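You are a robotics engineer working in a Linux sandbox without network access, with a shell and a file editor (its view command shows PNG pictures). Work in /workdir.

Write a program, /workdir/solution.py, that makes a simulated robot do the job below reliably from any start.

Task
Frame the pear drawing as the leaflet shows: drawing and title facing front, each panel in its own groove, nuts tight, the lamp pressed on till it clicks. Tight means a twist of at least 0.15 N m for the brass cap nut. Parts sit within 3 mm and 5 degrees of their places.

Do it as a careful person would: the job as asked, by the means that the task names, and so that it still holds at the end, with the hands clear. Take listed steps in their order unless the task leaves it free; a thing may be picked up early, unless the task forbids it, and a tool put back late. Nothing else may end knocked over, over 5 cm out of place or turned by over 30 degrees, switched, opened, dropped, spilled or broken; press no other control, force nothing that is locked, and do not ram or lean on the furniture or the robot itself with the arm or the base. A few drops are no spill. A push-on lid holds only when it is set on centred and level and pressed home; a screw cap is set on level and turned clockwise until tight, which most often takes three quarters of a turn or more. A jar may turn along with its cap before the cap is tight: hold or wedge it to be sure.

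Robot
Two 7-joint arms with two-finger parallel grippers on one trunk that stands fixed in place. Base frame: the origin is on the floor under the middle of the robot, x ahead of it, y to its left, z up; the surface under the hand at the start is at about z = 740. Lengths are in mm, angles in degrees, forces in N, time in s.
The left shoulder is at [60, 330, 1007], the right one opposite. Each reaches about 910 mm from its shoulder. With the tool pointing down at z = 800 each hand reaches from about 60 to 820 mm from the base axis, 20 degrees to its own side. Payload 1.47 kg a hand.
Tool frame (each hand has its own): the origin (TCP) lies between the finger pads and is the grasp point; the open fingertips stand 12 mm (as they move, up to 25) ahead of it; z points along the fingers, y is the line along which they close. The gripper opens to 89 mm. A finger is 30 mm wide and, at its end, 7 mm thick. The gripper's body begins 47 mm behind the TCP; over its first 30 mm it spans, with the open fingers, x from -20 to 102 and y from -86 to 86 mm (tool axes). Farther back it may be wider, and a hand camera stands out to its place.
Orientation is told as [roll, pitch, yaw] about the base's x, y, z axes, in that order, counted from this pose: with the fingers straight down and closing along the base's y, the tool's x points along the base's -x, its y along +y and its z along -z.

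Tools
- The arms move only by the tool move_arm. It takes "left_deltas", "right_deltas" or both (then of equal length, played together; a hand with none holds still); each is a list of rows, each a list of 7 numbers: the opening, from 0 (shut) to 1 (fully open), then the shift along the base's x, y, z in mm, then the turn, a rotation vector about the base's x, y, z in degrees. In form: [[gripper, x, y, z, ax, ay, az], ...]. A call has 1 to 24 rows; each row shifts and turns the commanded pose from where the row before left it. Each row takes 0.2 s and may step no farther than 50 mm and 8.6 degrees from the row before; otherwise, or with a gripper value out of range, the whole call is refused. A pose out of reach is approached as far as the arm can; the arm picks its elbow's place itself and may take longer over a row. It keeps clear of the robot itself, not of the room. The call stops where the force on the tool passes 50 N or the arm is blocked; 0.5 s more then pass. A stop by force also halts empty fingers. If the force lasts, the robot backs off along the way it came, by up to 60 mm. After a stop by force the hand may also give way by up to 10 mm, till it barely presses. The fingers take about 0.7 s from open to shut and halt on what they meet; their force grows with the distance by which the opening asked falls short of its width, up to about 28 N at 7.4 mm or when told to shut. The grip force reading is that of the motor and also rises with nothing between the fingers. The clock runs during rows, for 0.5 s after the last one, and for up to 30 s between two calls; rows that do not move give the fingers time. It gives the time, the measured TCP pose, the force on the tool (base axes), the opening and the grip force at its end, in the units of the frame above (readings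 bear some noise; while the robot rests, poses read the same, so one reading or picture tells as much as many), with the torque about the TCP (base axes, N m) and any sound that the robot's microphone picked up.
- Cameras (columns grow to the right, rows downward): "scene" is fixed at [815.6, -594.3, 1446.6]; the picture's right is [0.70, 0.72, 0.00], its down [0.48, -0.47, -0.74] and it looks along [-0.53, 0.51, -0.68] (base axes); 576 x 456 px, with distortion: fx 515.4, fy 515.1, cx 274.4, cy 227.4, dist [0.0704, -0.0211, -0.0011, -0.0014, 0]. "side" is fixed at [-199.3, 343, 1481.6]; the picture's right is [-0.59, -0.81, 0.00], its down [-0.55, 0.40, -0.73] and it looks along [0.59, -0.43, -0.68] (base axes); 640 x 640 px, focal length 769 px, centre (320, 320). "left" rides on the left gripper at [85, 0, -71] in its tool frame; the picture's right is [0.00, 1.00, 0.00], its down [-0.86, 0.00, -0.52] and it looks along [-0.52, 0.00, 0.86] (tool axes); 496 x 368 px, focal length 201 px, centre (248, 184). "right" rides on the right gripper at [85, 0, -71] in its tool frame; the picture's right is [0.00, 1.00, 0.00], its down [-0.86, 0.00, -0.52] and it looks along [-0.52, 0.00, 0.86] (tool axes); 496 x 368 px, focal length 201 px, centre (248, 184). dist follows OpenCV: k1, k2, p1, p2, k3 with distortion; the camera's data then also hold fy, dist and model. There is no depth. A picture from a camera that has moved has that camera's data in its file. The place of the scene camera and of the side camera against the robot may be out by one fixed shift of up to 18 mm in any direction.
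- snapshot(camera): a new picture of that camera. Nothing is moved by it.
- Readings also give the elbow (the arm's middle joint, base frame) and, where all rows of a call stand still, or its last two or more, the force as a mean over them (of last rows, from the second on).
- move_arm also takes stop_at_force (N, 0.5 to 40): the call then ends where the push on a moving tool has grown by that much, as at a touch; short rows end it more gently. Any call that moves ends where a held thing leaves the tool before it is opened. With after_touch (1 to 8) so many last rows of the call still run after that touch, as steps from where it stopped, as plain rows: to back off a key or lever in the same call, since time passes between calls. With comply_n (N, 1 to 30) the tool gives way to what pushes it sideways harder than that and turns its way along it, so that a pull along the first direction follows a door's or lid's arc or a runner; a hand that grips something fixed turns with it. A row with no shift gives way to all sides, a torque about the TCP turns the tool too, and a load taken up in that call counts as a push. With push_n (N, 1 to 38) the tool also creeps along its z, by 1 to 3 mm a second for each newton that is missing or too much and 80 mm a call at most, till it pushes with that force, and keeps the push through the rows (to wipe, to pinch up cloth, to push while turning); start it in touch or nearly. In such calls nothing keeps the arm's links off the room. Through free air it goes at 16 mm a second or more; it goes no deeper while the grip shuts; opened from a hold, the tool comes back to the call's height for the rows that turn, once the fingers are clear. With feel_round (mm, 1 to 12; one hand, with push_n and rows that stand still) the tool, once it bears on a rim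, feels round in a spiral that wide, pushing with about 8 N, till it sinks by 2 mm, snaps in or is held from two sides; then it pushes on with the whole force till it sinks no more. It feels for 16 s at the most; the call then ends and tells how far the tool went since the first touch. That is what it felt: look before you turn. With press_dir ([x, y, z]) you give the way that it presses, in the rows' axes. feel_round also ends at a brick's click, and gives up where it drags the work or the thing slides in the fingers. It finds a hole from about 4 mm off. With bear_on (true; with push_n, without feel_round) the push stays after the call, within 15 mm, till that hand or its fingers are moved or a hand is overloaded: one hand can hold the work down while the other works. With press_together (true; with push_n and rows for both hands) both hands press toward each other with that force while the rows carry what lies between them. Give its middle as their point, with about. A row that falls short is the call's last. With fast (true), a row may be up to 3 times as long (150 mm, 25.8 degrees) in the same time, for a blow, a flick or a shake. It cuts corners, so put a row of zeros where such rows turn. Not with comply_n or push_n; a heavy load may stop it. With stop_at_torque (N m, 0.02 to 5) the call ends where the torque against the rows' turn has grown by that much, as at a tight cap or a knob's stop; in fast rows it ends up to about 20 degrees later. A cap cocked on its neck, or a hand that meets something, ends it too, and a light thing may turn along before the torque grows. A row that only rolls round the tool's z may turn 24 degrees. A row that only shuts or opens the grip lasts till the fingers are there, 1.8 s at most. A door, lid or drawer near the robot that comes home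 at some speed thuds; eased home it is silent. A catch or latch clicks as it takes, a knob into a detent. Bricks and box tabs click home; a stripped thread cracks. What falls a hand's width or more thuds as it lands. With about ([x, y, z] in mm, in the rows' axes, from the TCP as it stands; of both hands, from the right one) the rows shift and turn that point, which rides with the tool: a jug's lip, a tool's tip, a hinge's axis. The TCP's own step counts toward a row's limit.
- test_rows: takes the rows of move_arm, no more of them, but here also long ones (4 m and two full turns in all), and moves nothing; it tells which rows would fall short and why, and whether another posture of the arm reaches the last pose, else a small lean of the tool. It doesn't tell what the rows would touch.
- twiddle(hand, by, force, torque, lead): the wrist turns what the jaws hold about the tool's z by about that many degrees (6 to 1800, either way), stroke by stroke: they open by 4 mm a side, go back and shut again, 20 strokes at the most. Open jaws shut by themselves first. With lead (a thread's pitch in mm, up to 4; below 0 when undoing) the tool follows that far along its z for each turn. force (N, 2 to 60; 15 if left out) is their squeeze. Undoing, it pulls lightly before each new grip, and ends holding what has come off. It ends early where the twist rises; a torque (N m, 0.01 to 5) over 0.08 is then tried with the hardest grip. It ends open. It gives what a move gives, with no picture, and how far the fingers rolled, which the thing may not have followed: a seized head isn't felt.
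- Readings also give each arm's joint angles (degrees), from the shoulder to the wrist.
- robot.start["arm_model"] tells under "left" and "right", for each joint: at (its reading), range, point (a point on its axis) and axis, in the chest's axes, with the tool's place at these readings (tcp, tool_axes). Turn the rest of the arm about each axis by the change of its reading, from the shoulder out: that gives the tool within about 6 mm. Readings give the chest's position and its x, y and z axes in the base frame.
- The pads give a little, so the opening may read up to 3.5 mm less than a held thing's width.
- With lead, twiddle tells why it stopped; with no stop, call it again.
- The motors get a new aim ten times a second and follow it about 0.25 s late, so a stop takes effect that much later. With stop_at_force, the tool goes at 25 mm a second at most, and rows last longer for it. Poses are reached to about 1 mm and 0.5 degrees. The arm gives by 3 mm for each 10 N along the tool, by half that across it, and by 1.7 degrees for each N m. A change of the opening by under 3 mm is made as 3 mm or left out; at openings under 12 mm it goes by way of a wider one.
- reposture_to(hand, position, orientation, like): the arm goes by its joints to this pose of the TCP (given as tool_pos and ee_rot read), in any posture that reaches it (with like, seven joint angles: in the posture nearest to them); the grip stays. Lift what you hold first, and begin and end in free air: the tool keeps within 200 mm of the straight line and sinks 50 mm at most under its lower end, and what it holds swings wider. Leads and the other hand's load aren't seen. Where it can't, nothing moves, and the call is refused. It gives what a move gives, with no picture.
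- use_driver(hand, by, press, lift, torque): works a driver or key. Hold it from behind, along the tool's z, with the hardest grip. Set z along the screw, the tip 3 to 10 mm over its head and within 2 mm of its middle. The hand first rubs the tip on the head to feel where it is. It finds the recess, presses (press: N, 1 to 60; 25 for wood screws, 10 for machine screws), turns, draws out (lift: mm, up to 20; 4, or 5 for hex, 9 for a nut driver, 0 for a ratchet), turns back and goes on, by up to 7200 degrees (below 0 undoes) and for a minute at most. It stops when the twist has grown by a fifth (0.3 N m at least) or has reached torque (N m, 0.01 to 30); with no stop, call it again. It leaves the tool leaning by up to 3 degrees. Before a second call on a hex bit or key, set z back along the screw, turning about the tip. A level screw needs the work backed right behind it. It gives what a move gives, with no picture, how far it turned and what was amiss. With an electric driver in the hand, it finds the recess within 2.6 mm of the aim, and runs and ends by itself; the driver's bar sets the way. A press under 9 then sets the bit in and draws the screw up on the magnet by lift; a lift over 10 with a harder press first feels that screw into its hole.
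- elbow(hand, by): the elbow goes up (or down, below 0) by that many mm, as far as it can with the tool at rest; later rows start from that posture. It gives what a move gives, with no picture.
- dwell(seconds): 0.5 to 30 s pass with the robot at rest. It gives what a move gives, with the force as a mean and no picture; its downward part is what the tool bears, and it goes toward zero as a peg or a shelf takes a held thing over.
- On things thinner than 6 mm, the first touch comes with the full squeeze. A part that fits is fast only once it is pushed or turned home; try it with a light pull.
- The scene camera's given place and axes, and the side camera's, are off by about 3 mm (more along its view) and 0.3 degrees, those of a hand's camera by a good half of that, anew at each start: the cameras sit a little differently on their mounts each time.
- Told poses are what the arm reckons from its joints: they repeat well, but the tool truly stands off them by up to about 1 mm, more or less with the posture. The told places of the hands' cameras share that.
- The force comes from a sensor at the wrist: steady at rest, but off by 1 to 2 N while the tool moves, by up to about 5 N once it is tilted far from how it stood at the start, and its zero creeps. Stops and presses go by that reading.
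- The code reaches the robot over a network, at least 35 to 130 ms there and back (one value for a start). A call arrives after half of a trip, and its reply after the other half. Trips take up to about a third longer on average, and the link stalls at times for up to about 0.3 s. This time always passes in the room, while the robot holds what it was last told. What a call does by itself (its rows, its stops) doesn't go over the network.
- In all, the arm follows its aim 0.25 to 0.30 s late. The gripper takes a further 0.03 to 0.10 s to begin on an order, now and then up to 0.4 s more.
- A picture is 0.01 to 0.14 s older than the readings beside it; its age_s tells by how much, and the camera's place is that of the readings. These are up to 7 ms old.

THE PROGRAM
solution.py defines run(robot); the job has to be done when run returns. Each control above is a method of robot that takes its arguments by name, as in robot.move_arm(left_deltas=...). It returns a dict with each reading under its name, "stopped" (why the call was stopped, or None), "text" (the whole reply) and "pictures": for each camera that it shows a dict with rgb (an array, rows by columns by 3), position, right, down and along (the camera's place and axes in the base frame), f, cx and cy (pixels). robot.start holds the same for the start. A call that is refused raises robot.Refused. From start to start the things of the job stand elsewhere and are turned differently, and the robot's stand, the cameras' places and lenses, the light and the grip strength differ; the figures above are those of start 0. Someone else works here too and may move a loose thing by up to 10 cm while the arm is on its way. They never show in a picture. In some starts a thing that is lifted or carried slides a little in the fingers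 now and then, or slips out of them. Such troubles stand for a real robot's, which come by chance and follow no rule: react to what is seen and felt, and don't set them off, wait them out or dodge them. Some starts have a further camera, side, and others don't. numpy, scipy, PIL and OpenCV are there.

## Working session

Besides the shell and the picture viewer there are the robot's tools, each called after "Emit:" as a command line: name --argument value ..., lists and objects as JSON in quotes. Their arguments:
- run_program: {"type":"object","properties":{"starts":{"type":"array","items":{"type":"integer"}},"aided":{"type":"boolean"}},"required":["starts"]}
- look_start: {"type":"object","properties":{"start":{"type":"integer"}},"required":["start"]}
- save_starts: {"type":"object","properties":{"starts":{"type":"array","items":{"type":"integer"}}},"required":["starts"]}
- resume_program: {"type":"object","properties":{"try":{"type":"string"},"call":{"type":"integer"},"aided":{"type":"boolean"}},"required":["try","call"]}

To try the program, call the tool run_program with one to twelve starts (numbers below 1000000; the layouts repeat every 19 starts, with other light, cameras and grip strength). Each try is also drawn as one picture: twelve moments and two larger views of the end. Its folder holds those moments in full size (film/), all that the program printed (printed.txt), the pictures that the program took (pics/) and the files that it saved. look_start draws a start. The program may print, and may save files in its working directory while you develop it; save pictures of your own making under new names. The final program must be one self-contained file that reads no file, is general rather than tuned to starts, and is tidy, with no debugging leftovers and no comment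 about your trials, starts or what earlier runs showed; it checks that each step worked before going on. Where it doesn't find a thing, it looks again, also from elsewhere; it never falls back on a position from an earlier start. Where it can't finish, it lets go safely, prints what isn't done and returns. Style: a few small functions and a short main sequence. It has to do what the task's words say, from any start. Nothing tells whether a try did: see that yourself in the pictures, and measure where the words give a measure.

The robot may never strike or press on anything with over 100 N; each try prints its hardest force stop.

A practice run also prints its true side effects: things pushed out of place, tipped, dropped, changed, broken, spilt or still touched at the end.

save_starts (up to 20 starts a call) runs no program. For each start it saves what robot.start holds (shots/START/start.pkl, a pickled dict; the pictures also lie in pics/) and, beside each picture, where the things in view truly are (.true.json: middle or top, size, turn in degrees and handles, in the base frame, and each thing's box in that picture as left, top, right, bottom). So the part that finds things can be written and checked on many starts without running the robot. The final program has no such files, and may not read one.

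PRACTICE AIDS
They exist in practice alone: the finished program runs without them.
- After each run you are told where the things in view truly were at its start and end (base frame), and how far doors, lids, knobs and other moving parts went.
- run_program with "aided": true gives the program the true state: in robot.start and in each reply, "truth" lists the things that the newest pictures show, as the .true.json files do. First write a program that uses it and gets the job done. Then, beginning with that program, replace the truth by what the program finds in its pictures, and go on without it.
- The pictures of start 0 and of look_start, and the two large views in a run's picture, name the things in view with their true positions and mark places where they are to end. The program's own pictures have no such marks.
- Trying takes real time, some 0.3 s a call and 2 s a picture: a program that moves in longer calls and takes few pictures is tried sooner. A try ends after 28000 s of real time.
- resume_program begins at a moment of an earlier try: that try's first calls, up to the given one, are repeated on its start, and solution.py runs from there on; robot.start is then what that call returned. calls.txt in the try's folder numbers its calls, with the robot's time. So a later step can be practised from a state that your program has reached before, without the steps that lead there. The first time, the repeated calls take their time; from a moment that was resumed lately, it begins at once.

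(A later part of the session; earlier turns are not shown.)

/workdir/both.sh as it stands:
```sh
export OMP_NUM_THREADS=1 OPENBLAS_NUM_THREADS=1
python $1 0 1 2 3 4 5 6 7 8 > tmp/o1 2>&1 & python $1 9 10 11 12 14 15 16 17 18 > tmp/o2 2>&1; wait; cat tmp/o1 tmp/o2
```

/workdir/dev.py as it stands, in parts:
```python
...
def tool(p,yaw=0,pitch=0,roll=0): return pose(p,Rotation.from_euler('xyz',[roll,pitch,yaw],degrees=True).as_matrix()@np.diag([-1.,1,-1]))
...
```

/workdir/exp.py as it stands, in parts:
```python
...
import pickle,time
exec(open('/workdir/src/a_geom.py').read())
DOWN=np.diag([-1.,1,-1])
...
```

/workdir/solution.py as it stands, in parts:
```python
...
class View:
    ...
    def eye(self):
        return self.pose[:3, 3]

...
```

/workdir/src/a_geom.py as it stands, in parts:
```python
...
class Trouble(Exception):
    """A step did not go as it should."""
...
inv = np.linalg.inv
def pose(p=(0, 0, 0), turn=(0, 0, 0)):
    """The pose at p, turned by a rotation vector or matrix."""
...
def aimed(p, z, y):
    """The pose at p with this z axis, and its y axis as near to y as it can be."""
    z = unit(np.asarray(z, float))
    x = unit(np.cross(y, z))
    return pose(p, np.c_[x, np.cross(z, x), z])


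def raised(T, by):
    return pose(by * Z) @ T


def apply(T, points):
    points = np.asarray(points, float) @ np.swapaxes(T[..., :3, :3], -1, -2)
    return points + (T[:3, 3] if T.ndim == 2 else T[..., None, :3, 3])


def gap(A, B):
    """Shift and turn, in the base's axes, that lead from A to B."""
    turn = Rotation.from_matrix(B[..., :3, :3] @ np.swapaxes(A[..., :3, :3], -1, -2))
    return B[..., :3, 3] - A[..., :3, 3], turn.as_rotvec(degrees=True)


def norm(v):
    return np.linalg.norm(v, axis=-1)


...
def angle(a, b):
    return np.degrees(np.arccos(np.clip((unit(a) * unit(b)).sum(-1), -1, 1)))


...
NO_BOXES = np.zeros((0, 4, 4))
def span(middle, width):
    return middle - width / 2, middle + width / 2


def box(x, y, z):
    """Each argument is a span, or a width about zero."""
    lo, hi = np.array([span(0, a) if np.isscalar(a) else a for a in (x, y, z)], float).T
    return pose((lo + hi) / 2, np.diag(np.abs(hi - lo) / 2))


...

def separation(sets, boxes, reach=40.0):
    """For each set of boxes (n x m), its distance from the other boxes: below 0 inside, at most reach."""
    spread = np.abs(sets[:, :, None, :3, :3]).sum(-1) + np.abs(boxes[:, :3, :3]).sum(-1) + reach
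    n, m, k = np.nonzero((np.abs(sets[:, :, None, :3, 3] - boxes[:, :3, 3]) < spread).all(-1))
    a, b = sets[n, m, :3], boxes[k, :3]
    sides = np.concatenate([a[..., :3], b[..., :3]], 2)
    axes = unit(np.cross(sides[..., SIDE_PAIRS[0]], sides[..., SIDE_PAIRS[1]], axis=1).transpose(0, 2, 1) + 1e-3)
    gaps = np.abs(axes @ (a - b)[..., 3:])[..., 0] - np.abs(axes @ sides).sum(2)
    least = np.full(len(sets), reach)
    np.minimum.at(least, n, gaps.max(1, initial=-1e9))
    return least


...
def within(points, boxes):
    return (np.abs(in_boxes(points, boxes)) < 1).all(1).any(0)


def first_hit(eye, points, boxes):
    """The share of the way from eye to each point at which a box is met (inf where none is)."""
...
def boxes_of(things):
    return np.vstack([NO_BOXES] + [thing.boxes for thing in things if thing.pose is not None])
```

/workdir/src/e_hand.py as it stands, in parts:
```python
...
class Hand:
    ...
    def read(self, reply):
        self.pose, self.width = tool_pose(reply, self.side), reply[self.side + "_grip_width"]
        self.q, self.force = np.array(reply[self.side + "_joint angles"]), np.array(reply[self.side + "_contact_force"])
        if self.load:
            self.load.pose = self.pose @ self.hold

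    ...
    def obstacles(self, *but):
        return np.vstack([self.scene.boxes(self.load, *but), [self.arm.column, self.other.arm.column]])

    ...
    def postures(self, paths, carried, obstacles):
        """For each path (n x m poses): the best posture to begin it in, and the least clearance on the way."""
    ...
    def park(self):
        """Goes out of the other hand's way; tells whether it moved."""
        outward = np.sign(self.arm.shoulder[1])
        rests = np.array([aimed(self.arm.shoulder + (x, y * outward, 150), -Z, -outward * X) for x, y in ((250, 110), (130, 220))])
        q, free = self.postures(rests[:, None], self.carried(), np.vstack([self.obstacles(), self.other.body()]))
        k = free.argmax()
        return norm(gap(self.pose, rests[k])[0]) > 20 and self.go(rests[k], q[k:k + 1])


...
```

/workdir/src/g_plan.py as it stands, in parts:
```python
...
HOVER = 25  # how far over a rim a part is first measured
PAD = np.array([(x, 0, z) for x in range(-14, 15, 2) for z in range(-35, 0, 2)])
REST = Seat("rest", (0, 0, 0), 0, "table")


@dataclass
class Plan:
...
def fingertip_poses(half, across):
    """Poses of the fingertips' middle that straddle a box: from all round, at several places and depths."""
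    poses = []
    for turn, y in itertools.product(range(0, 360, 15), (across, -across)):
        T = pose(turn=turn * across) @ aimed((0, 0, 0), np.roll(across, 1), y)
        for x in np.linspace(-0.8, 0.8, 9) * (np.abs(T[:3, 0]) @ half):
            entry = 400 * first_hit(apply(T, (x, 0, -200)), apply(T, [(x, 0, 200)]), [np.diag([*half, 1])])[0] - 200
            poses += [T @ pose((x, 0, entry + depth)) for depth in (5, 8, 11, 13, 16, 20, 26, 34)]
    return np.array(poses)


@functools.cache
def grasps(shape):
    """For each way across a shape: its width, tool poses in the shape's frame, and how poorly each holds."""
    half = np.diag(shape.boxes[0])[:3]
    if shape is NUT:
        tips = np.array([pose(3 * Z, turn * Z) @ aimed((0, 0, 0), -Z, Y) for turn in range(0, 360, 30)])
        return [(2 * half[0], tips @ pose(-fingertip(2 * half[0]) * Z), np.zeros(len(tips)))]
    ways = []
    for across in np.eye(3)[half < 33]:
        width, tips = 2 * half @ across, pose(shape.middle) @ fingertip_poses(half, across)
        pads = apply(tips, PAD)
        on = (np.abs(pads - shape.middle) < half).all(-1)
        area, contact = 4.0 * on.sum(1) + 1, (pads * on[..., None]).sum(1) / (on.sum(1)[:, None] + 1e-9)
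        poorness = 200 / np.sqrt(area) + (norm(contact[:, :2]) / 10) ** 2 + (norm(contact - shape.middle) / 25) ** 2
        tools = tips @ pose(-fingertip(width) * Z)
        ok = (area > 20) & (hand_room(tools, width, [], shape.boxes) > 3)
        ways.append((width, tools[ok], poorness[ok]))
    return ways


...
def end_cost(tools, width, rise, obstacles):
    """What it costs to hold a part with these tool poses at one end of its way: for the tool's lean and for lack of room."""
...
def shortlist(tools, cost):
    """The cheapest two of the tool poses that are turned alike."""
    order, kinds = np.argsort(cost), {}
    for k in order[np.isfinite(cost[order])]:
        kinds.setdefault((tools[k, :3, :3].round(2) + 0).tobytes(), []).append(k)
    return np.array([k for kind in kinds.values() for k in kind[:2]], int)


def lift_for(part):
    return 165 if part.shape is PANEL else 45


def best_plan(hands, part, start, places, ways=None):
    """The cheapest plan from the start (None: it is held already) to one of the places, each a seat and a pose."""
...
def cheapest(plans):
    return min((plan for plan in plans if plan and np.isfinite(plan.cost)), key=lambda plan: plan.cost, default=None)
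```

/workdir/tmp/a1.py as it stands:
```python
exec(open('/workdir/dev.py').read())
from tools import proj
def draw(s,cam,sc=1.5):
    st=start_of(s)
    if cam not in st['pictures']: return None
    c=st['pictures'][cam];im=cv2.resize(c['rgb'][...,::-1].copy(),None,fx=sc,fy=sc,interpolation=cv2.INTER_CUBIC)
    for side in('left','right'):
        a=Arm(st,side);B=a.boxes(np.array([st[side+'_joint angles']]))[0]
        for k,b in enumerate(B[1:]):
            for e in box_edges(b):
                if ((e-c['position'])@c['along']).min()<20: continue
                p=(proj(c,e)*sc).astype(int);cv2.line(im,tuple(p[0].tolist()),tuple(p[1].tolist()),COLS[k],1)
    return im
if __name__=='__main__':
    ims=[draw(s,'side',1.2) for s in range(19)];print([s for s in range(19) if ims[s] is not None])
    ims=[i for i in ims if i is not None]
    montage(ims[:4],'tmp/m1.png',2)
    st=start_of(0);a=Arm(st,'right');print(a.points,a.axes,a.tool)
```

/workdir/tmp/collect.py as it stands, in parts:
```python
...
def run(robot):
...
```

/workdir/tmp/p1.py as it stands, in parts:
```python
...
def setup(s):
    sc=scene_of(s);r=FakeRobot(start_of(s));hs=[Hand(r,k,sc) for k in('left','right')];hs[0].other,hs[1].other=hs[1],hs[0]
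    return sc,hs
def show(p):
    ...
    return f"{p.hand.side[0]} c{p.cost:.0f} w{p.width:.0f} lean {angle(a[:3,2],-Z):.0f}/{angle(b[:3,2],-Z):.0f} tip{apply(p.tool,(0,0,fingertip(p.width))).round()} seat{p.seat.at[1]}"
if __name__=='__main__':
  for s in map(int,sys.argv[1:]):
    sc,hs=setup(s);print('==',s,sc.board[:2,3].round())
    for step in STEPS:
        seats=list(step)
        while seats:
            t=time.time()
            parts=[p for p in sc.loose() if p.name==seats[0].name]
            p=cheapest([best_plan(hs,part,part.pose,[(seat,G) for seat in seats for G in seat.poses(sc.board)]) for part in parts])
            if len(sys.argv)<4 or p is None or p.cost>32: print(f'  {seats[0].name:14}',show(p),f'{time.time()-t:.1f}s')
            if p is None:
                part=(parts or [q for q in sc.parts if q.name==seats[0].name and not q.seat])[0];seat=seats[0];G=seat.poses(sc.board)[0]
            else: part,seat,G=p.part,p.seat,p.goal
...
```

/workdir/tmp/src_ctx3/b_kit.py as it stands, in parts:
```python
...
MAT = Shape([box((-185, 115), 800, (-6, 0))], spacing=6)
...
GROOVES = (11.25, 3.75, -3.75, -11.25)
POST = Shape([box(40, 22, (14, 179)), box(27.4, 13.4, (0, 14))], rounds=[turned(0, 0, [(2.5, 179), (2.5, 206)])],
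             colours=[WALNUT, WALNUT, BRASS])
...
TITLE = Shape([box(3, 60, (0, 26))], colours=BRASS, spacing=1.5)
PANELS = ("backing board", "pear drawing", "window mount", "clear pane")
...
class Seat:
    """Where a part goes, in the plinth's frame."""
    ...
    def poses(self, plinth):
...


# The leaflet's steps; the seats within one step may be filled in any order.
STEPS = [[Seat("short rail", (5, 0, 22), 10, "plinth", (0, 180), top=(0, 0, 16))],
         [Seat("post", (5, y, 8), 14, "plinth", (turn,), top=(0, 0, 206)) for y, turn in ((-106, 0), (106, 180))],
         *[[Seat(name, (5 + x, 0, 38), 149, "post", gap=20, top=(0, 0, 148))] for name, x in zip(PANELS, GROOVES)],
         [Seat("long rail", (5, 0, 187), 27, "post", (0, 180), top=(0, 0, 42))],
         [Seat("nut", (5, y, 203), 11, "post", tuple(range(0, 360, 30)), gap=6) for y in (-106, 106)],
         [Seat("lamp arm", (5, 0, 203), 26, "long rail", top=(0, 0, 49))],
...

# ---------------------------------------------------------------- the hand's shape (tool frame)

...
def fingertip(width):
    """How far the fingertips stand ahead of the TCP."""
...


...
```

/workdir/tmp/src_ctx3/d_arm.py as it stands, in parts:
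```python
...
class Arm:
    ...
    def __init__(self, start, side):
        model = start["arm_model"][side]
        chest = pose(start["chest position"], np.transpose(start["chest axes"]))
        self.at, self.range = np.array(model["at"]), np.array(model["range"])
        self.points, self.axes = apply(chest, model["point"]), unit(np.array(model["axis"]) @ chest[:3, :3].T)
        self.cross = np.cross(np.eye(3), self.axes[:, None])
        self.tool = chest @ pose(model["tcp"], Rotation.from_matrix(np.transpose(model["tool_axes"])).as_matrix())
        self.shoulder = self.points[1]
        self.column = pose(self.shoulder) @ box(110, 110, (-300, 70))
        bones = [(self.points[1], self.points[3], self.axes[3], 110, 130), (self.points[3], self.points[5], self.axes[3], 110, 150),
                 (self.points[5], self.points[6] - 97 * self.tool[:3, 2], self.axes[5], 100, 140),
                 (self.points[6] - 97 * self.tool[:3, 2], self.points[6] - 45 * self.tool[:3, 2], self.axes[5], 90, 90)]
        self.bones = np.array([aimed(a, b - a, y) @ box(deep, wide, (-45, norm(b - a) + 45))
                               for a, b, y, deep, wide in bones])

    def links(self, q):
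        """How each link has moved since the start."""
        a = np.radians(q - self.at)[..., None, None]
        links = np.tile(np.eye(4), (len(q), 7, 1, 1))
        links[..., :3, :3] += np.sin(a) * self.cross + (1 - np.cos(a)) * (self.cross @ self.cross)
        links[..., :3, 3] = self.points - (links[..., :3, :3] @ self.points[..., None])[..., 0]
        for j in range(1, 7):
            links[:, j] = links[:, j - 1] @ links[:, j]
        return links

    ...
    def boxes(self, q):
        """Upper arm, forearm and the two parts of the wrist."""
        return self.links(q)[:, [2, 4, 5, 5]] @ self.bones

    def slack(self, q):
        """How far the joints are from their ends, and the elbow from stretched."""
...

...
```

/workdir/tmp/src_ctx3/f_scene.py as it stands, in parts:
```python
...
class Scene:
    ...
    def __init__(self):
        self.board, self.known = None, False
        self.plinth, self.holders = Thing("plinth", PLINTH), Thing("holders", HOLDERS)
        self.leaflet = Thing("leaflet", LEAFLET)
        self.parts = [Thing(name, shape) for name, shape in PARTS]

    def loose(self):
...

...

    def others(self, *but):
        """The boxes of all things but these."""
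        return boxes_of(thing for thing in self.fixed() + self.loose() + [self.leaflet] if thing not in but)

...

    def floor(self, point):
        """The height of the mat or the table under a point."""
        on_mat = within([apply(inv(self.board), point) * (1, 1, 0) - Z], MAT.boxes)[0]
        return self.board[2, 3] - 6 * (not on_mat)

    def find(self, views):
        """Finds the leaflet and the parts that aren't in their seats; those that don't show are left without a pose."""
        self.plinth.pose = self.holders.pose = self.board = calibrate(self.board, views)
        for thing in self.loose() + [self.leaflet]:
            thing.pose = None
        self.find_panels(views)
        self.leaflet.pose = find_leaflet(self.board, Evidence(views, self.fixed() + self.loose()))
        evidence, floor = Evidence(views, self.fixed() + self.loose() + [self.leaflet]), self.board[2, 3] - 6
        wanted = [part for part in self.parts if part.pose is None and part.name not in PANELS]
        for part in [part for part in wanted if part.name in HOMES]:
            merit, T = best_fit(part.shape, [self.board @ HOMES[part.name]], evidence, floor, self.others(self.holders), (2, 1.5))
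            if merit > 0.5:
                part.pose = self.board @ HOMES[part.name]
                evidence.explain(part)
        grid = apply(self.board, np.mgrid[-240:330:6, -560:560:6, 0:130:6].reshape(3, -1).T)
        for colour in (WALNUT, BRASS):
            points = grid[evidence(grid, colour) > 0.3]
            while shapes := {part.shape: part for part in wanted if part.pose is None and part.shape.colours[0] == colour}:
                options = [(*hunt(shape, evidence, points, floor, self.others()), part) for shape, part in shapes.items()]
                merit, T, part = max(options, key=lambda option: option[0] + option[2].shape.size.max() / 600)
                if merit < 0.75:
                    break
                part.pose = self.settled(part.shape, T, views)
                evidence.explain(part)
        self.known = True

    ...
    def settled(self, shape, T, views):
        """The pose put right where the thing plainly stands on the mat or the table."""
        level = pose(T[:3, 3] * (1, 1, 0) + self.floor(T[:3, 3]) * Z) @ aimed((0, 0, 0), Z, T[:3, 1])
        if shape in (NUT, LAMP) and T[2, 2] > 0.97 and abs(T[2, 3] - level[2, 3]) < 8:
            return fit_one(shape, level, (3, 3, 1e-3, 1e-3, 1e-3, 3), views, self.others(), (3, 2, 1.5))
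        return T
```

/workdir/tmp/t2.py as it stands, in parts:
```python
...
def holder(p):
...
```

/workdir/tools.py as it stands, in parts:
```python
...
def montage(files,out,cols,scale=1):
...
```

View /workdir/tmp/m1.png

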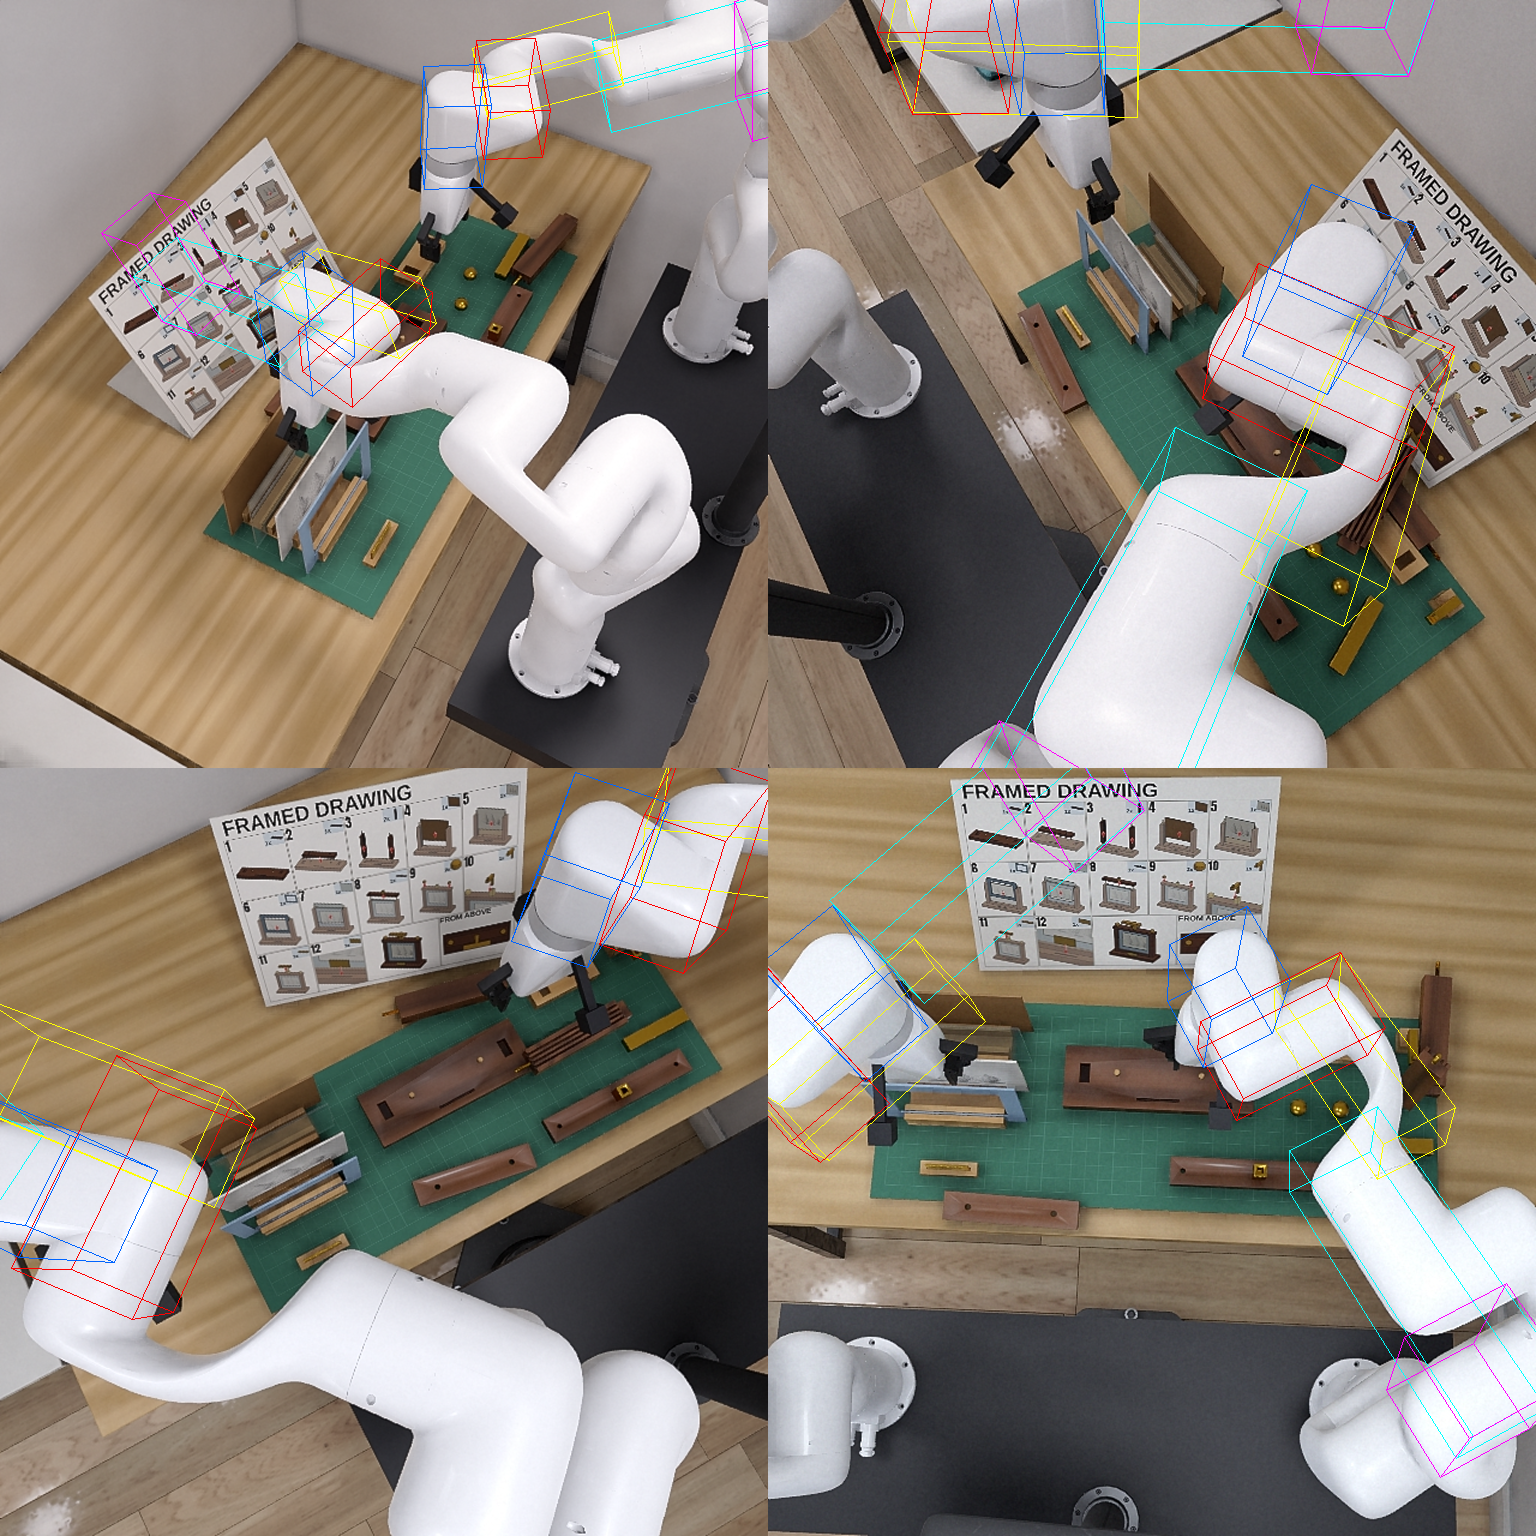

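```bash
cd /workdir; python - <<'E'
s=open('src/d_arm.py').read()
a=s.index('        bones = [(self.points[1]');b=s.index('    def links(self')
s=s[:a]+'''        self.outward = np.sign(self.shoulder[1])
        mirror, ahead = np.diag([1, -self.outward, 1, 1]), -self.outward * self.axes[4]
        elbow, forearm, wrist = [aimed(self.points[5], z, self.axes[j]) @ mirror
                                 for z, j in ((ahead, 3), (ahead, 5), (self.tool[:3, 2], 5))]
        upper_arm = aimed(self.shoulder, self.points[3] - self.shoulder, self.axes[3])
        self.bones = np.array([upper_arm @ box(110, 140, (-45, 345)), elbow @ box((-42, 122), (-105, 50), (-388, -230)),
                               elbow @ box(80, 80, (-230, -120)), forearm @ box(70, (-100, -30), (-150, 35)),
                               wrist @ box(78, (-95, 48), 78), wrist @ box(span(-76, 76), 76, (-45, 100))])

'''+s[b:]
s=s.replace('''"""Upper arm, forearm and the two parts of the wrist."""
        return self.links(q)[:, [2, 4, 5, 5]] @ self.bones''','''"""The arm's boxes, from the upper arm out."""
        return self.links(q)[:, [2, 3, 3, 4, 5, 5]] @ self.bones''')
open('src/d_arm.py','w').write(s)
s=open('src/e_hand.py').read()
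s=s.replace('outward = np.sign(self.arm.shoulder[1])','outward = self.arm.outward')
open('src/e_hand.py','w').write(s)
E
cat > tmp/a2.py <<'E'
exec(open('/workdir/tmp/a1.py').read().split("if __name__")[0])
ims=[draw(s,'side',1.0) for s in (1,3,5,6,7,8)]
montage(ims,'tmp/m1.png',3)
E
python tmp/a2.py; bash both.sh tmp/p1.py
```

```text
== 0 [399. -94.]
  post           r c34 w40 lean 3/90 tip[  0.   5. 129.] seat-106 0.5s
  title          r c54 w60 lean 30/30 tip[ 1.  0. 21.] seat0 1.0s
== 1 [502.   5.]
  post           NONE 0.2s
  title          r c51 w60 lean 30/30 tip[ 1.  0. 21.] seat0 0.5s
== 2 [502. -47.]
  post           NONE 0.3s
  title          r c51 w60 lean 30/30 tip[ 1.  0. 21.] seat0 0.5s
== 3 [449. 105.]
  nut            NONE 0.0s
  title          NONE 0.6s
== 4 [501. -45.]
  post           NONE 0.4s
  title          r c51 w60 lean 30/30 tip[ 1.  0. 21.] seat0 0.6s
== 5 [501. -96.]
  title          l c52 w60 lean 30/30 tip[ 1.  0. 21.] seat0 0.6s
== 6 [500.   4.]
  title          r c51 w60 lean 30/30 tip[ 1.  0. 21.] seat0 0.5s
== 7 [449. -45.]
  post           NONE 0.3s
  nut            NONE 0.0s
  title          NONE 0.5s
== 8 [449.   5.]
  post           NONE 0.4s
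  title          NONE 0.6s
== 9 [400. -45.]
  title          NONE 1.0s
== 10 [450.   5.]
  post           NONE 0.4s
  title          NONE 0.5s
== 11 [451.   5.]
  post           NONE 0.3s
  title          NONE 0.6s
== 12 [400.   6.]
  post           NONE 0.5s
  title          NONE 0.5s
== 14 [450.  55.]
  post           l c33 w40 lean 30/60 tip[  0.  -4. 152.] seat106 0.4s
  title          NONE 0.6s
== 15 [400. -45.]
  post           NONE 0.4s
  title          NONE 0.5s
== 16 [400. -44.]
  title          NONE 0.5s
== 17 [550. -95.]
  post           NONE 0.6s
  title          r c54 w60 lean 30/30 tip[ 1.  0. 21.] seat0 0.5s
== 18 [651.   5.]
  nut            NONE 0.8s
  title          r c50 w60 lean 30/30 tip[ 1.  0. 21.] seat0 0.5s
```

View /workdir/tmp/m1.png

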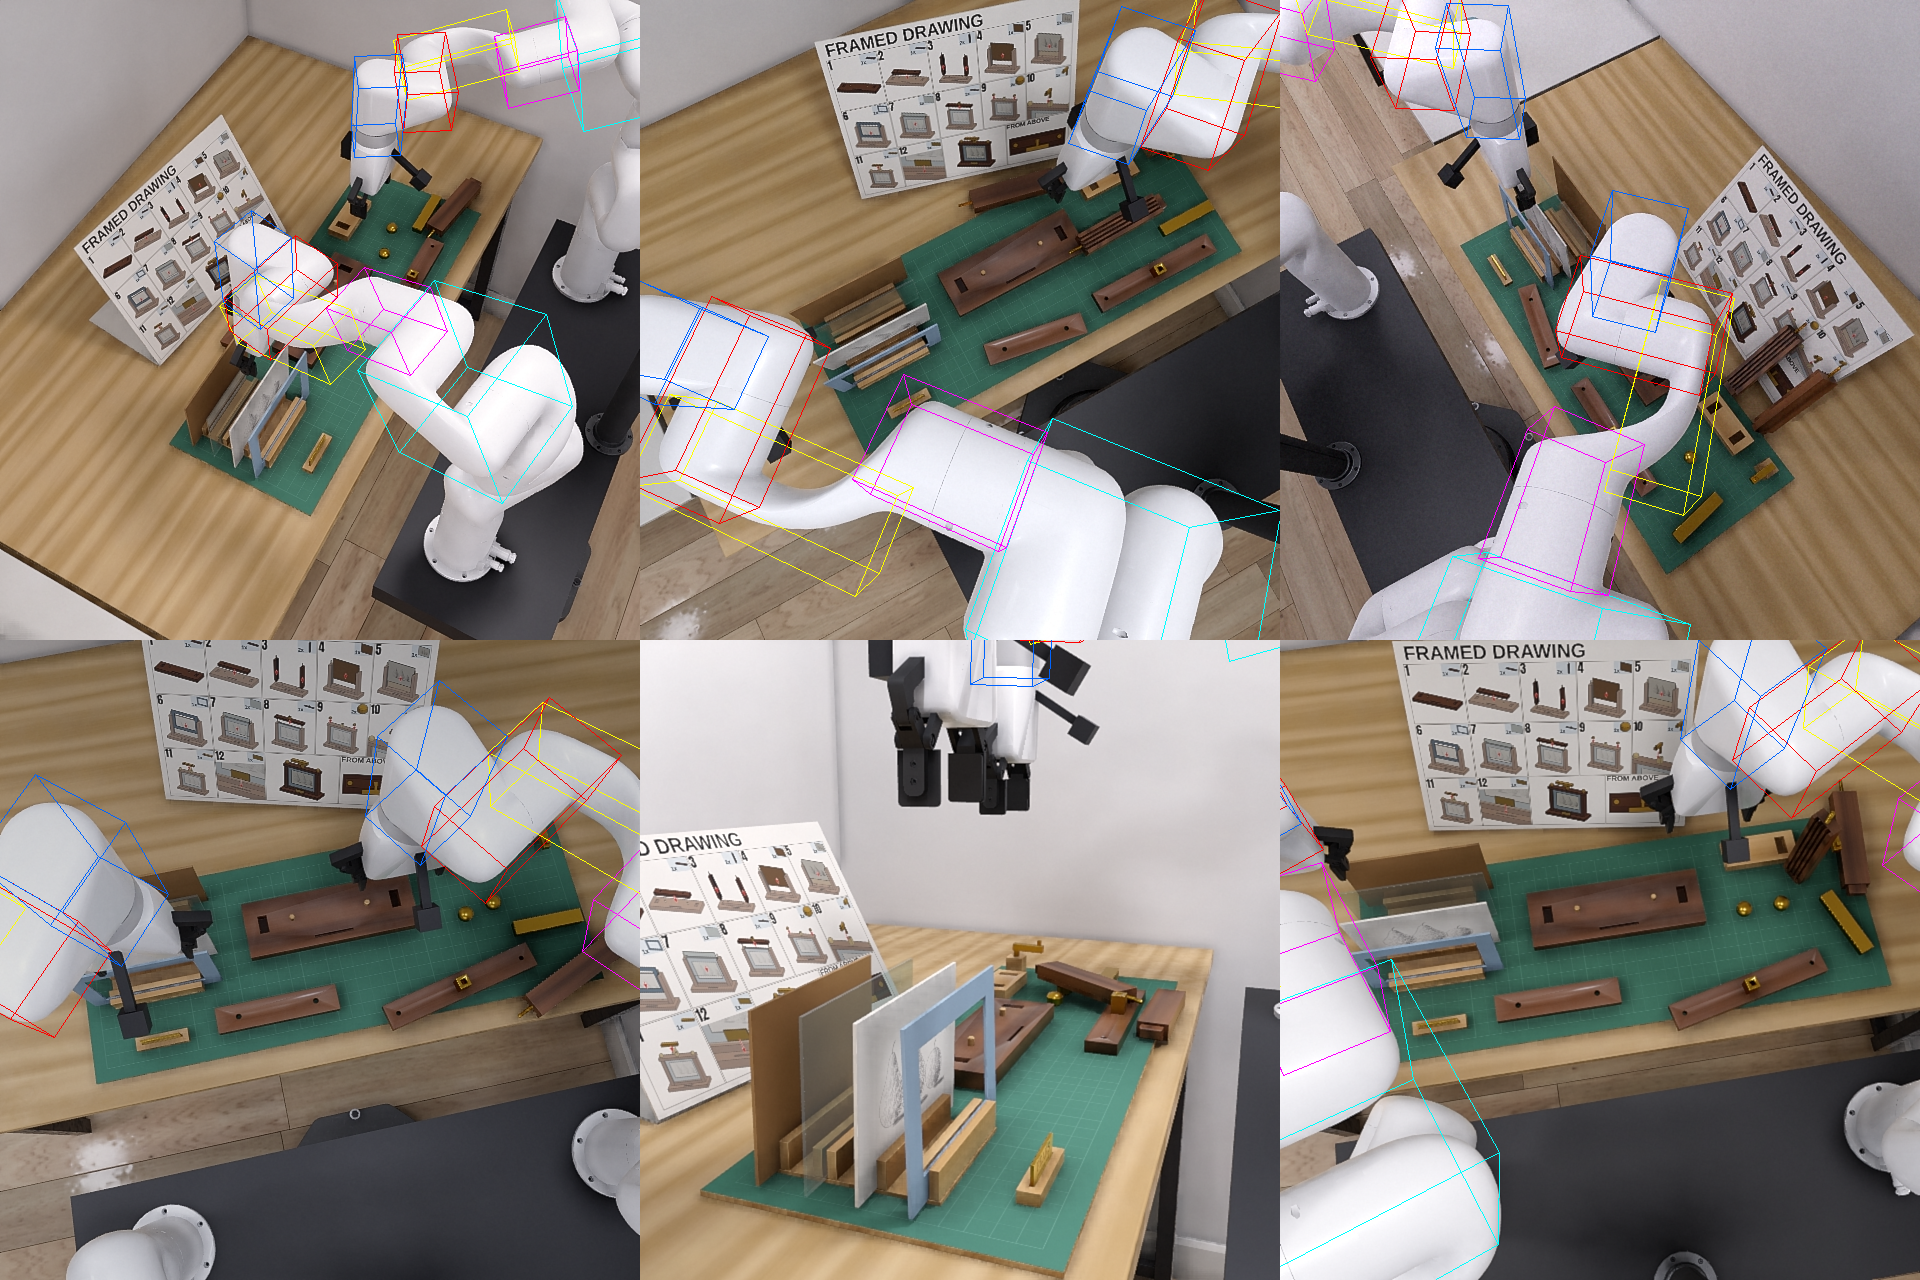

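```bash
cd /workdir; python - <<'E'
s=open('src/g_plan.py').read()
s=s.replace('''    poses = []
    for turn, y in itertools.product(range(0, 360, 15), (across, -across)):
        T = pose(turn=turn * across) @ aimed((0, 0, 0), np.roll(across, 1), y)
        for x in np.linspace(-0.8, 0.8, 9) * (np.abs(T[:3, 0]) @ half):
            entry = 400 * first_hit(apply(T, (x, 0, -200)), apply(T, [(x, 0, 200)]), [np.diag([*half, 1])])[0] - 200
            poses += [T @ pose((x, 0, entry + depth)) for depth in (5, 8, 11, 13, 16, 20, 26, 34)]
    return np.array(poses)
''','''    poses = []
    for turn, y in itertools.product(range(0, 360, 5 if half.max() < 40 else 15), (across, -across)):
        T = pose(turn=turn * across) @ aimed((0, 0, 0), np.roll(across, 1), y)
        extent = np.abs(T[:3, 0]) @ half
        for x in np.linspace(-1, 1, 9) * max(0.8 * extent, 12):
            near = np.clip(x, -0.9 * extent, 0.9 * extent)
            entry = 400 * first_hit(apply(T, (near, 0, -200)), apply(T, [(near, 0, 200)]), [np.diag([*half, 1])])[0] - 200
            poses += [T @ pose((x, 0, entry + depth)) for depth in (5, 8, 11, 13, 16, 20, 26, 34)]
    return np.array(poses)
''')
open('src/g_plan.py','w').write(s)
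E
cat > tmp/p3.py <<'E'
exec(open('/workdir/tmp/p1.py').read().split("if __name__")[0])
def built(s,n=10):
    sc,hs=setup(s)
    for step in STEPS[:n]:
        for seat in step:
            part=[q for q in sc.parts if q.name==seat.name and not q.seat][0];part.pose,part.seat=seat.poses(sc.board)[0],seat
    return sc,hs
for s in map(int,sys.argv[1:]):
    sc,hs=built(s);p=sc.loose()[0];seat=STEPS[-1][0]
    print(s,p.pose[:2,3].round(),show(best_plan(hs,p,p.pose,[(seat,seat.poses(sc.board)[0])])))
E
bash both.sh tmp/p3.py
```

```text
0 [259. 196.] r c49 w60 lean 35/35 tip[ 8.  0. 22.] seat0
1 [362. 296.] r c53 w60 lean 30/30 tip[ 2.  0. 22.] seat0
2 [362. 244.] r c54 w60 lean 30/30 tip[ 2.  0. 22.] seat0
3 [309. 395.] NONE
4 [361. 245.] r c54 w60 lean 30/30 tip[ 2.  0. 22.] seat0
5 [362. 195.] r c50 w60 lean 45/45 tip[ 8.  0. 22.] seat0
6 [360. 294.] r c53 w60 lean 30/30 tip[ 2.  0. 22.] seat0
7 [310. 245.] r c65 w60 lean 25/25 tip[ 5.  0. 23.] seat0
8 [309. 294.] r c64 w60 lean 25/25 tip[ 5.  0. 23.] seat0
9 [259. 245.] NONE
10 [310. 295.] r c63 w60 lean 25/25 tip[ 5.  0. 23.] seat0
11 [310. 295.] r c63 w60 lean 25/25 tip[ 5.  0. 23.] seat0
12 [260. 295.] NONE
14 [311. 346.] NONE
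15 [260. 245.] NONE
16 [260. 246.] NONE
17 [409. 195.] r c50 w60 lean 45/45 tip[ 8.  0. 22.] seat0
18 [511. 295.] r c48 w60 lean 35/35 tip[ 8.  0. 22.] seat0
```

```bash
cd /workdir; cat > tmp/p4.py <<'E'
exec(open('/workdir/tmp/p3.py').read().split("for s in map")[0])
for s in map(int,sys.argv[1:]):
    sc,hs=built(s);p=sc.loose()[0];seat=STEPS[-1][0];G=seat.poses(sc.board)[0];ob=hs[0].obstacles(p)
    print('==',s,p.pose[:3,3].round())
    for w,tools,poor in grasps(TITLE):
        a,b=end_cost(p.pose@tools,w,20,ob),end_cost(G@tools,w,20,ob)
        k=shortlist(tools,b+poor+np.where(np.isfinite(a),a,100))
        for j in k[::2]:
            T=tools[j]
            if w!=60 or angle(T[:3,2],-Z)>46: continue
            o=f'lean {angle(T[:3,2],-Z):.0f} cam{"front" if T[0,0]<0 else "back"} tip{apply(T,(0,0,fingertip(w))).round()} poor {poor[j]:.0f} a {a[j]:.0f} b {b[j]:.0f}'
            for h in hs:
                for E in (p.pose,G):
                    path=np.array([[E@T@pose(-30*Z),E@T,raised(E@T,20)]])
                    q,f=h.postures(path,NO_BOXES,ob);o+=f' | {h.side[0]} {f[0]:.0f} sl{h.arm.slack(q)[0]:.0f}'
            print(o)
E
python tmp/p4.py 16 12 3
```

```text
== 16 [260. 246. 750.]
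lean 30 camfront tip[ 2.  0. 22.] poor 44 a 3 b 3 | l -99 sl-10 | l 11 sl44 | r -10 sl41 | r 12 sl29
lean 25 camfront tip[ 5.  0. 23.] poor 44 a 2 b 4 | l -99 sl-10 | l 10 sl45 | r -8 sl39 | r 10 sl30
lean 45 camfront tip[ 8.  0. 22.] poor 35 a inf b 6 | l -23 sl-0 | l 25 sl43 | r -19 sl41 | r 25 sl28
lean 35 camfront tip[ 6.  0. 20.] poor 35 a inf b 6 | l -20 sl-1 | l 16 sl44 | r -12 sl41 | r 17 sl29
lean 40 camfront tip[ 8.  0. 22.] poor 37 a inf b 5 | l -17 sl-0 | l 25 sl43 | r -16 sl41 | r 25 sl29
== 12 [260. 295. 750.]
lean 45 camfront tip[ 8.  0. 22.] poor 35 a inf b 6 | l -71 sl-10 | l 25 sl35 | r -65 sl33 | r 25 sl36
lean 35 camfront tip[ 8.  0. 22.] poor 35 a inf b 6 | l -99 sl-10 | l 17 sl36 | r -58 sl34 | r 17 sl37
lean 40 camfront tip[ 8.  0. 22.] poor 37 a inf b 5 | l -99 sl-10 | l 25 sl35 | r -62 sl34 | r 25 sl37
lean 30 camfront tip[ 3.  0. 19.] poor 40 a inf b 6 | l -99 sl-10 | l 9 sl36 | r -57 sl33 | r 8 sl37
lean 25 camfront tip[ 5.  0. 23.] poor 44 a inf b 4 | l -36 sl-3 | l 10 sl37 | r -32 sl33 | r 10 sl38
== 3 [309. 395. 750.]
lean 35 camfront tip[ 8.  0. 22.] poor 35 a 3 b 6 | l -99 sl-10 | l 20 sl28 | r -99 sl-10 | r 16 sl51
lean 40 camfront tip[ 8.  0. 22.] poor 37 a 5 b 5 | l -99 sl-10 | l 25 sl27 | r -99 sl-10 | r 25 sl51
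lean 30 camfront tip[ 2.  0. 22.] poor 44 a 3 b 3 | l -82 sl-20 | l 17 sl27 | r -99 sl-10 | r 15 sl51
lean 25 camfront tip[ 5.  0. 23.] poor 44 a 2 b 4 | l -46 sl-11 | l 10 sl28 | r -99 sl-10 | r 10 sl50
lean 45 camfront tip[ 8.  0. 22.] poor 35 a inf b 6 | l -99 sl-10 | l 25 sl26 | r -99 sl-10 | r 25 sl51
```

```bash
cd /workdir; cat >> src/g_plan.py <<'E'


def places_for(scene, name):
    """The empty seats for a part of this name, with each pose in which it fits there."""
    return [(seat, goal) for seat in scene.empty() if seat.name == name for goal in seat.poses(scene.board)]


def rests(scene, part, count):
    """Some free places where the part could be put down."""
    shape, lies = part.shape, [pose(turn=90 * X), pose(turn=-90 * X)] if part.shape is POST else [pose()]
    spots = RANDOM.uniform((-190, -540, 0), (330, 540, 0), (3000, 3))
    poses = np.array([scene.board @ pose(spot, RANDOM.integers(24) * 15 * Z) @ lies[k % len(lies)] @ pose(-shape.middle)
                      for k, spot in enumerate(spots)])
    corners = apply(poses, shape.corners)
    floors = scene.floor(corners.reshape(-1, 3)).reshape(len(poses), -1)
    poses[:, 2, 3] += floors[:, 0] - corners[..., 2].min(1)
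    room = separation(poses[:, None] @ shape.boxes, np.vstack([scene.others(part), [scene.board @ WORK_ROOM]]), 45)
    ok = (room > 22) & (np.ptp(floors, axis=1) == 0) & (apply(inv(scene.board), corners)[..., 0].min(1) > -205)
    handiness = room - 0.1 * norm(apply(poses, [shape.middle])[:, 0, :2] - (440, 0)) + RANDOM.normal(0, 8, len(poses))
    return poses[ok][np.argsort(-handiness[ok])[:count]]


def rest_plan(hands, part, holder=None):
    """A plan to put the part down where it can best be taken on to its seat; the holder may have it in hand already."""
    scene, plans = hands[0].scene, []
    ways = holder and [(holder.span, inv(holder.hold)[None], np.zeros(1))]
    for rest in rests(scene, part, 36):
        plan = best_plan([holder] if holder else hands, part, None if holder else part.pose, [(REST, rest)], ways)
        if plan:
            onward = best_plan(hands, part, rest, places_for(scene, part.name))
            plan.cost += onward.cost if onward else 200
            plans.append(plan)
    return cheapest(plans)


def in_the_way(scene, part, at, rise):
    """The loose things that the part meets as it rises from a pose."""
    boxes = np.array([raised(at, height) for height in np.linspace(0, rise, 6)])[:, None] @ part.shape.boxes
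    gaps = [(thing, separation(boxes, thing.boxes)) for thing in scene.loose() if thing is not part]
    return [thing for thing, gap in gaps if gap.min() < (min(gap[0], 0) - 4 if at is part.pose else 3)]


def next_plan(hands, name):
    """A plan to seat a part of this name, or first to move something out of the way or to a handier place."""
    scene = hands[0].scene
    parts, places = [part for part in scene.loose() if part.name == name], places_for(scene, name)
    if not parts:
        raise Trouble(f"the {name} is not in sight")
    plans, hindrances = [], []
    for part in parts:
        on_top = in_the_way(scene, part, part.pose, lift_for(part))
        on_seats = [in_the_way(scene, part, goal, seat.depth + HOVER) for seat, goal in places]
        hindrances += on_top + sum(on_seats, [])
        if not on_top:
            plans.append(best_plan(hands, part, part.pose, [place for place, there in zip(places, on_seats) if not there]))
    neighbours = [thing for thing in scene.loose() if separation(thing.boxes[None], boxes_of(parts))[0] < 30]
    detours = (rest_plan(hands, thing) for thing in dict.fromkeys(hindrances + parts + neighbours)
               if not in_the_way(scene, thing, thing.pose, lift_for(thing)))
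    plan = cheapest(plans) or next(filter(None, detours), None)
    if not plan:
        raise Trouble(f"no hand can take the {name}")
    return plan
E
python - <<'E'
s=open('/workdir/src/g_plan.py').read()
s=s.replace('''REST = Seat("rest", (0, 0, 0), 0, "table")
''','''REST = Seat("rest", (0, 0, 0), 0, "table")
WORK_ROOM = box(130, 330, (0, 300))  # round the plinth; nothing is put down there
RANDOM = np.random.default_rng(0)
''')
open('/workdir/src/g_plan.py','w').write(s)
s=open('/workdir/src/f_scene.py').read()
s=s.replace('''    def floor(self, point):
        """The height of the mat or the table under a point."""
        on_mat = within([apply(inv(self.board), point) * (1, 1, 0) - Z], MAT.boxes)[0]
        return self.board[2, 3] - 6 * (not on_mat)
''','''    def floor(self, points):
        """The height of the mat or the table under each point."""
        return self.board[2, 3] - 6 * ~within(apply(inv(self.board), points) * (1, 1, 0) - Z, MAT.boxes)
''').replace("self.floor(T[:3, 3]) * Z","self.floor([T[:3, 3]]) * Z")
s=s.replace('''    def others(self, *but):''','''    def empty(self):
        """The seats that are still to be filled, in the leaflet's order."""
        return [seat for seat in SEATS if all(part.seat is not seat for part in self.parts)]

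    def others(self, *but):''')
s=s.replace("self.board, self.known = None, False","self.board, self.rack, self.known = None, {}, False")
s=s.replace("if merit > 0.5:","if merit > 0.3:")
open('/workdir/src/f_scene.py','w').write(s)
s=open('/workdir/src/b_kit.py').read()
a=s.index("# The leaflet's steps");b=s.index("# ---------------------------------------------------------------- the hand's shape")
s=s[:a]+'''# In the leaflet's order.
SEATS = [Seat("short rail", (5, 0, 22), 10, "plinth", (0, 180), top=(0, 0, 16)),
         *[Seat("post", (5, y, 8), 14, "plinth", (turn,), top=(0, 0, 206)) for y, turn in ((-106, 0), (106, 180))],
         *[Seat(name, (5 + x, 0, 38), 149, "post", gap=20, top=(0, 0, 148)) for name, x in zip(PANELS, GROOVES)],
         Seat("long rail", (5, 0, 187), 27, "post", (0, 180), top=(0, 0, 42)),
         *[Seat("nut", (5, y, 203), 11, "post", tuple(range(0, 360, 30)), gap=6) for y in (-106, 106)],
         Seat("lamp arm", (5, 0, 203), 26, "long rail", top=(0, 0, 49)),
         Seat("lamp", (-34, 0, 252), 8, "lamp arm", (0, 180), top=(0, 0, 16)),
         Seat("title", (-31, 0, 14), 8, "plinth", top=(0, 0, 26))]


'''+s[b:]
open('/workdir/src/b_kit.py','w').write(s)
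s=open('/workdir/tmp/p1.py').read()
s=s[:s.index("if __name__")]+'''if __name__=='__main__':
  for s in map(int,sys.argv[1:]):
    sc,hs=setup(s);print('==',s,sc.board[:2,3].round());n=0
    while sc.empty() and n<20:
        n+=1;t=time.time();name=sc.empty()[0].name
        try: p=next_plan(hs,name)
        except Trouble as e:
            print('  ',e);part=[q for q in sc.parts if q.name==name and not q.seat][0];seat=sc.empty()[0]
            part.pose,part.seat=seat.poses(sc.board)[0],seat;continue
        if len(sys.argv)<4 or p.cost>30 or p.seat is REST: print(f'  {p.part.name:10}',show(p),f'{time.time()-t:.0f}s','REST '+str((apply(p.goal,p.part.shape.middle)-sc.board[:3,3]).round()) if p.seat is REST else '')
        p.part.pose,p.part.seat=p.goal,None if p.seat is REST else p.seat
'''
open('/workdir/tmp/p1.py','w').write(s)
E
time bash both.sh tmp/p1.py
```

```text
Still running in the background as job /tmp/bash_jobs.1000/87f2f0ba2162 (pid 4499).
```

```bash
cd /workdir; sleep 120; cat tmp/o1 tmp/o2; ps aux | grep p1.py | head -3
```

```text
== 0 [399. -94.]
  post       r c34 w40 lean 3/90 tip[  0.   5. 129.] seat-106 1s 
  title      r c49 w60 lean 35/35 tip[ 8.  0. 22.] seat0 4s 
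== 1 [502.   5.]
  post       r c43 w40 lean 33/15 tip[ 0.  0. 62.] seat0 20s REST [ 208. -306.    5.]
  post       l c59 w40 lean 30/30 tip[ 0. -1. 62.] seat0 23s REST [161. 234.   5.]
  post       l c36 w40 lean 30/60 tip[  0.  -7. 154.] seat106 1s 
  title      r c53 w60 lean 30/30 tip[ 2.  0. 22.] seat0 2s 
== 2 [502. -47.]
  post       l c52 w40 lean 14/15 tip[ 0. -0. 62.] seat0 24s REST [173. 336.   5.]
  title      r c54 w60 lean 30/30 tip[ 2.  0. 22.] seat0 2s 
== 3 [449. 105.]
   the nut is not in sight
  title      l c60 w3 lean 0/0 tip[ 0.  0. 15.] seat0 176s REST [-150.    1.   13.]
  title      r c46 w60 lean 45/45 tip[ 8.  0. 22.] seat0 2s 
== 4 [501. -45.]
  post       r c45 w40 lean 1/0 tip[  0.   5. 113.] seat0 23s REST [-132.  115.   11.]
  title      r c54 w60 lean 30/30 tip[ 2.  0. 22.] seat0 2s 
== 5 [501. -96.]
  title      r c50 w60 lean 45/45 tip[ 8.  0. 22.] seat0 2s 
== 6 [500.   4.]
  title      r c53 w60 lean 30/30 tip[ 2.  0. 22.] seat0 2s 
== 7 [449. -45.]
  post       l c56 w40 lean 2/0 tip[  0.  -6. 146.] seat0 23s REST [134. 442.   5.]
   the nut is not in sight
  title      r c65 w60 lean 25/25 tip[ 5.  0. 23.] seat0 2s 
== 8 [449.   5.]
  post       r c50 w40 lean 2/0 tip[  0.   2. 146.] seat0 24s REST [-124.   38.   11.]
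  title      r c64 w60 lean 25/25 tip[ 5.  0. 23.] seat0 2s 
agent     4503  0.0  0.1   5260  4240 ?        S    05:48   0:00 bash both.sh tmp/p1.py
agent     4528  0.0  0.0   4320  2688 ?        S    06:01   0:00 grep p1.py
```

```bash
cd /workdir; pkill -f p1.py; python - <<'E'
s=open('/workdir/src/a_geom.py').read()
s=s.replace('''    spread = np.abs(sets[:, :, None, :3, :3]).sum(-1) + np.abs(boxes[:, :3, :3]).sum(-1) + reach
    n, m, k = np.nonzero((np.abs(sets[:, :, None, :3, 3] - boxes[:, :3, 3]) < spread).all(-1))
''','''    (low, high), (begin, end) = bounds(sets, reach), bounds(boxes, 0)
    near = np.flatnonzero(((begin < high.max((0, 1), initial=-1e9)) & (end > low.min((0, 1), initial=1e9))).all(-1))
    n, m, k = np.nonzero(np.all([(begin[near, j] < high[..., j, None]) & (end[near, j] > low[..., j, None]) for j in range(3)], 0))
''').replace("a, b = sets[n, m, :3], boxes[k, :3]","a, b = sets[n, m, :3], boxes[near[k], :3]")
s=s.replace('''def separation(sets''','''def bounds(boxes, margin):
    spread = np.abs(boxes[..., :3, :3]).sum(-1) + margin
    return boxes[..., :3, 3] - spread, boxes[..., :3, 3] + spread


def separation(sets''')
open('/workdir/src/a_geom.py','w').write(s)
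s=open('/workdir/src/g_plan.py').read()
s=s.replace("5 if half.max() < 40 else 15","5 if half @ across > 25 else 15")
s=s.replace("for across in np.eye(3)[half < 33]:","for across in np.eye(3)[:2][half[:2] < 33]:")
s=s.replace('''    """The cheapest two of the tool poses that are turned alike."""
    order, kinds = np.argsort(cost), {}
    for k in order[np.isfinite(cost[order])]:''','''    """Of the tool poses that aren't much dearer than the cheapest, the best two of those that are turned alike."""
    order, kinds = np.argsort(cost), {}
    for k in order[cost[order] < cost.min(initial=1e9) + 25]:''')
open('/workdir/src/g_plan.py','w').write(s)
E
cat > tmp/p5.py <<'E'
exec(open('/workdir/tmp/p3.py').read().split("for s in map")[0].replace("STEPS[:n]","[[x] for x in SEATS[:12]]"))
import cProfile,pstats
sc,hs=built(16);grasps(TITLE)
cProfile.run('p=next_plan(hs,"title")','tmp/prof');print(show(p));pstats.Stats('tmp/prof').sort_stats('cumtime').print_stats(16)
E
OMP_NUM_THREADS=1 python tmp/p5.py | cut -c1-150 | tail -24
```

```text
         9562523 function calls in 41.406 seconds

   Ordered by: cumulative time
   List reduced from 215 to 16 due to restriction <16>

   ncalls  tottime  percall  cumtime  percall filename:lineno(function)
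        1    0.000    0.000   41.406   41.406 {built-in method builtins.exec}
        1    0.000    0.000   41.405   41.405 <string>:1(<module>)
        1    0.000    0.000   41.405   41.405 /workdir/src/g_plan.py:163(next_plan)
       73    0.103    0.001   41.306    0.566 /workdir/src/g_plan.py:98(best_plan)
        1    0.000    0.000   41.000   41.000 {built-in method builtins.next}
        2    0.000    0.000   41.000   20.500 /workdir/src/g_plan.py:177(<genexpr>)
        1    0.001    0.001   41.000   41.000 /workdir/src/g_plan.py:143(rest_plan)
      292    0.032    0.000   26.190    0.090 /workdir/src/g_plan.py:70(end_cost)
      292    1.084    0.004   26.049    0.089 /workdir/src/g_plan.py:60(hand_room)
     2436    8.034    0.003   25.260    0.010 /workdir/src/a_geom.py:101(separation)
      384    0.019    0.000   14.837    0.039 /workdir/src/g_plan.py:79(arm_cost)
      384    0.050    0.000   14.818    0.039 /workdir/src/e_hand.py:78(postures)
     3896    1.891    0.000   13.321    0.003 /workdir/src/d_arm.py:52(solve)
   181909    7.972    0.000    7.972    0.000 {method 'reduce' of 'numpy.ufunc' objects}
      974    0.082    0.000    7.669    0.008 /workdir/src/d_arm.py:74(postures)
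```

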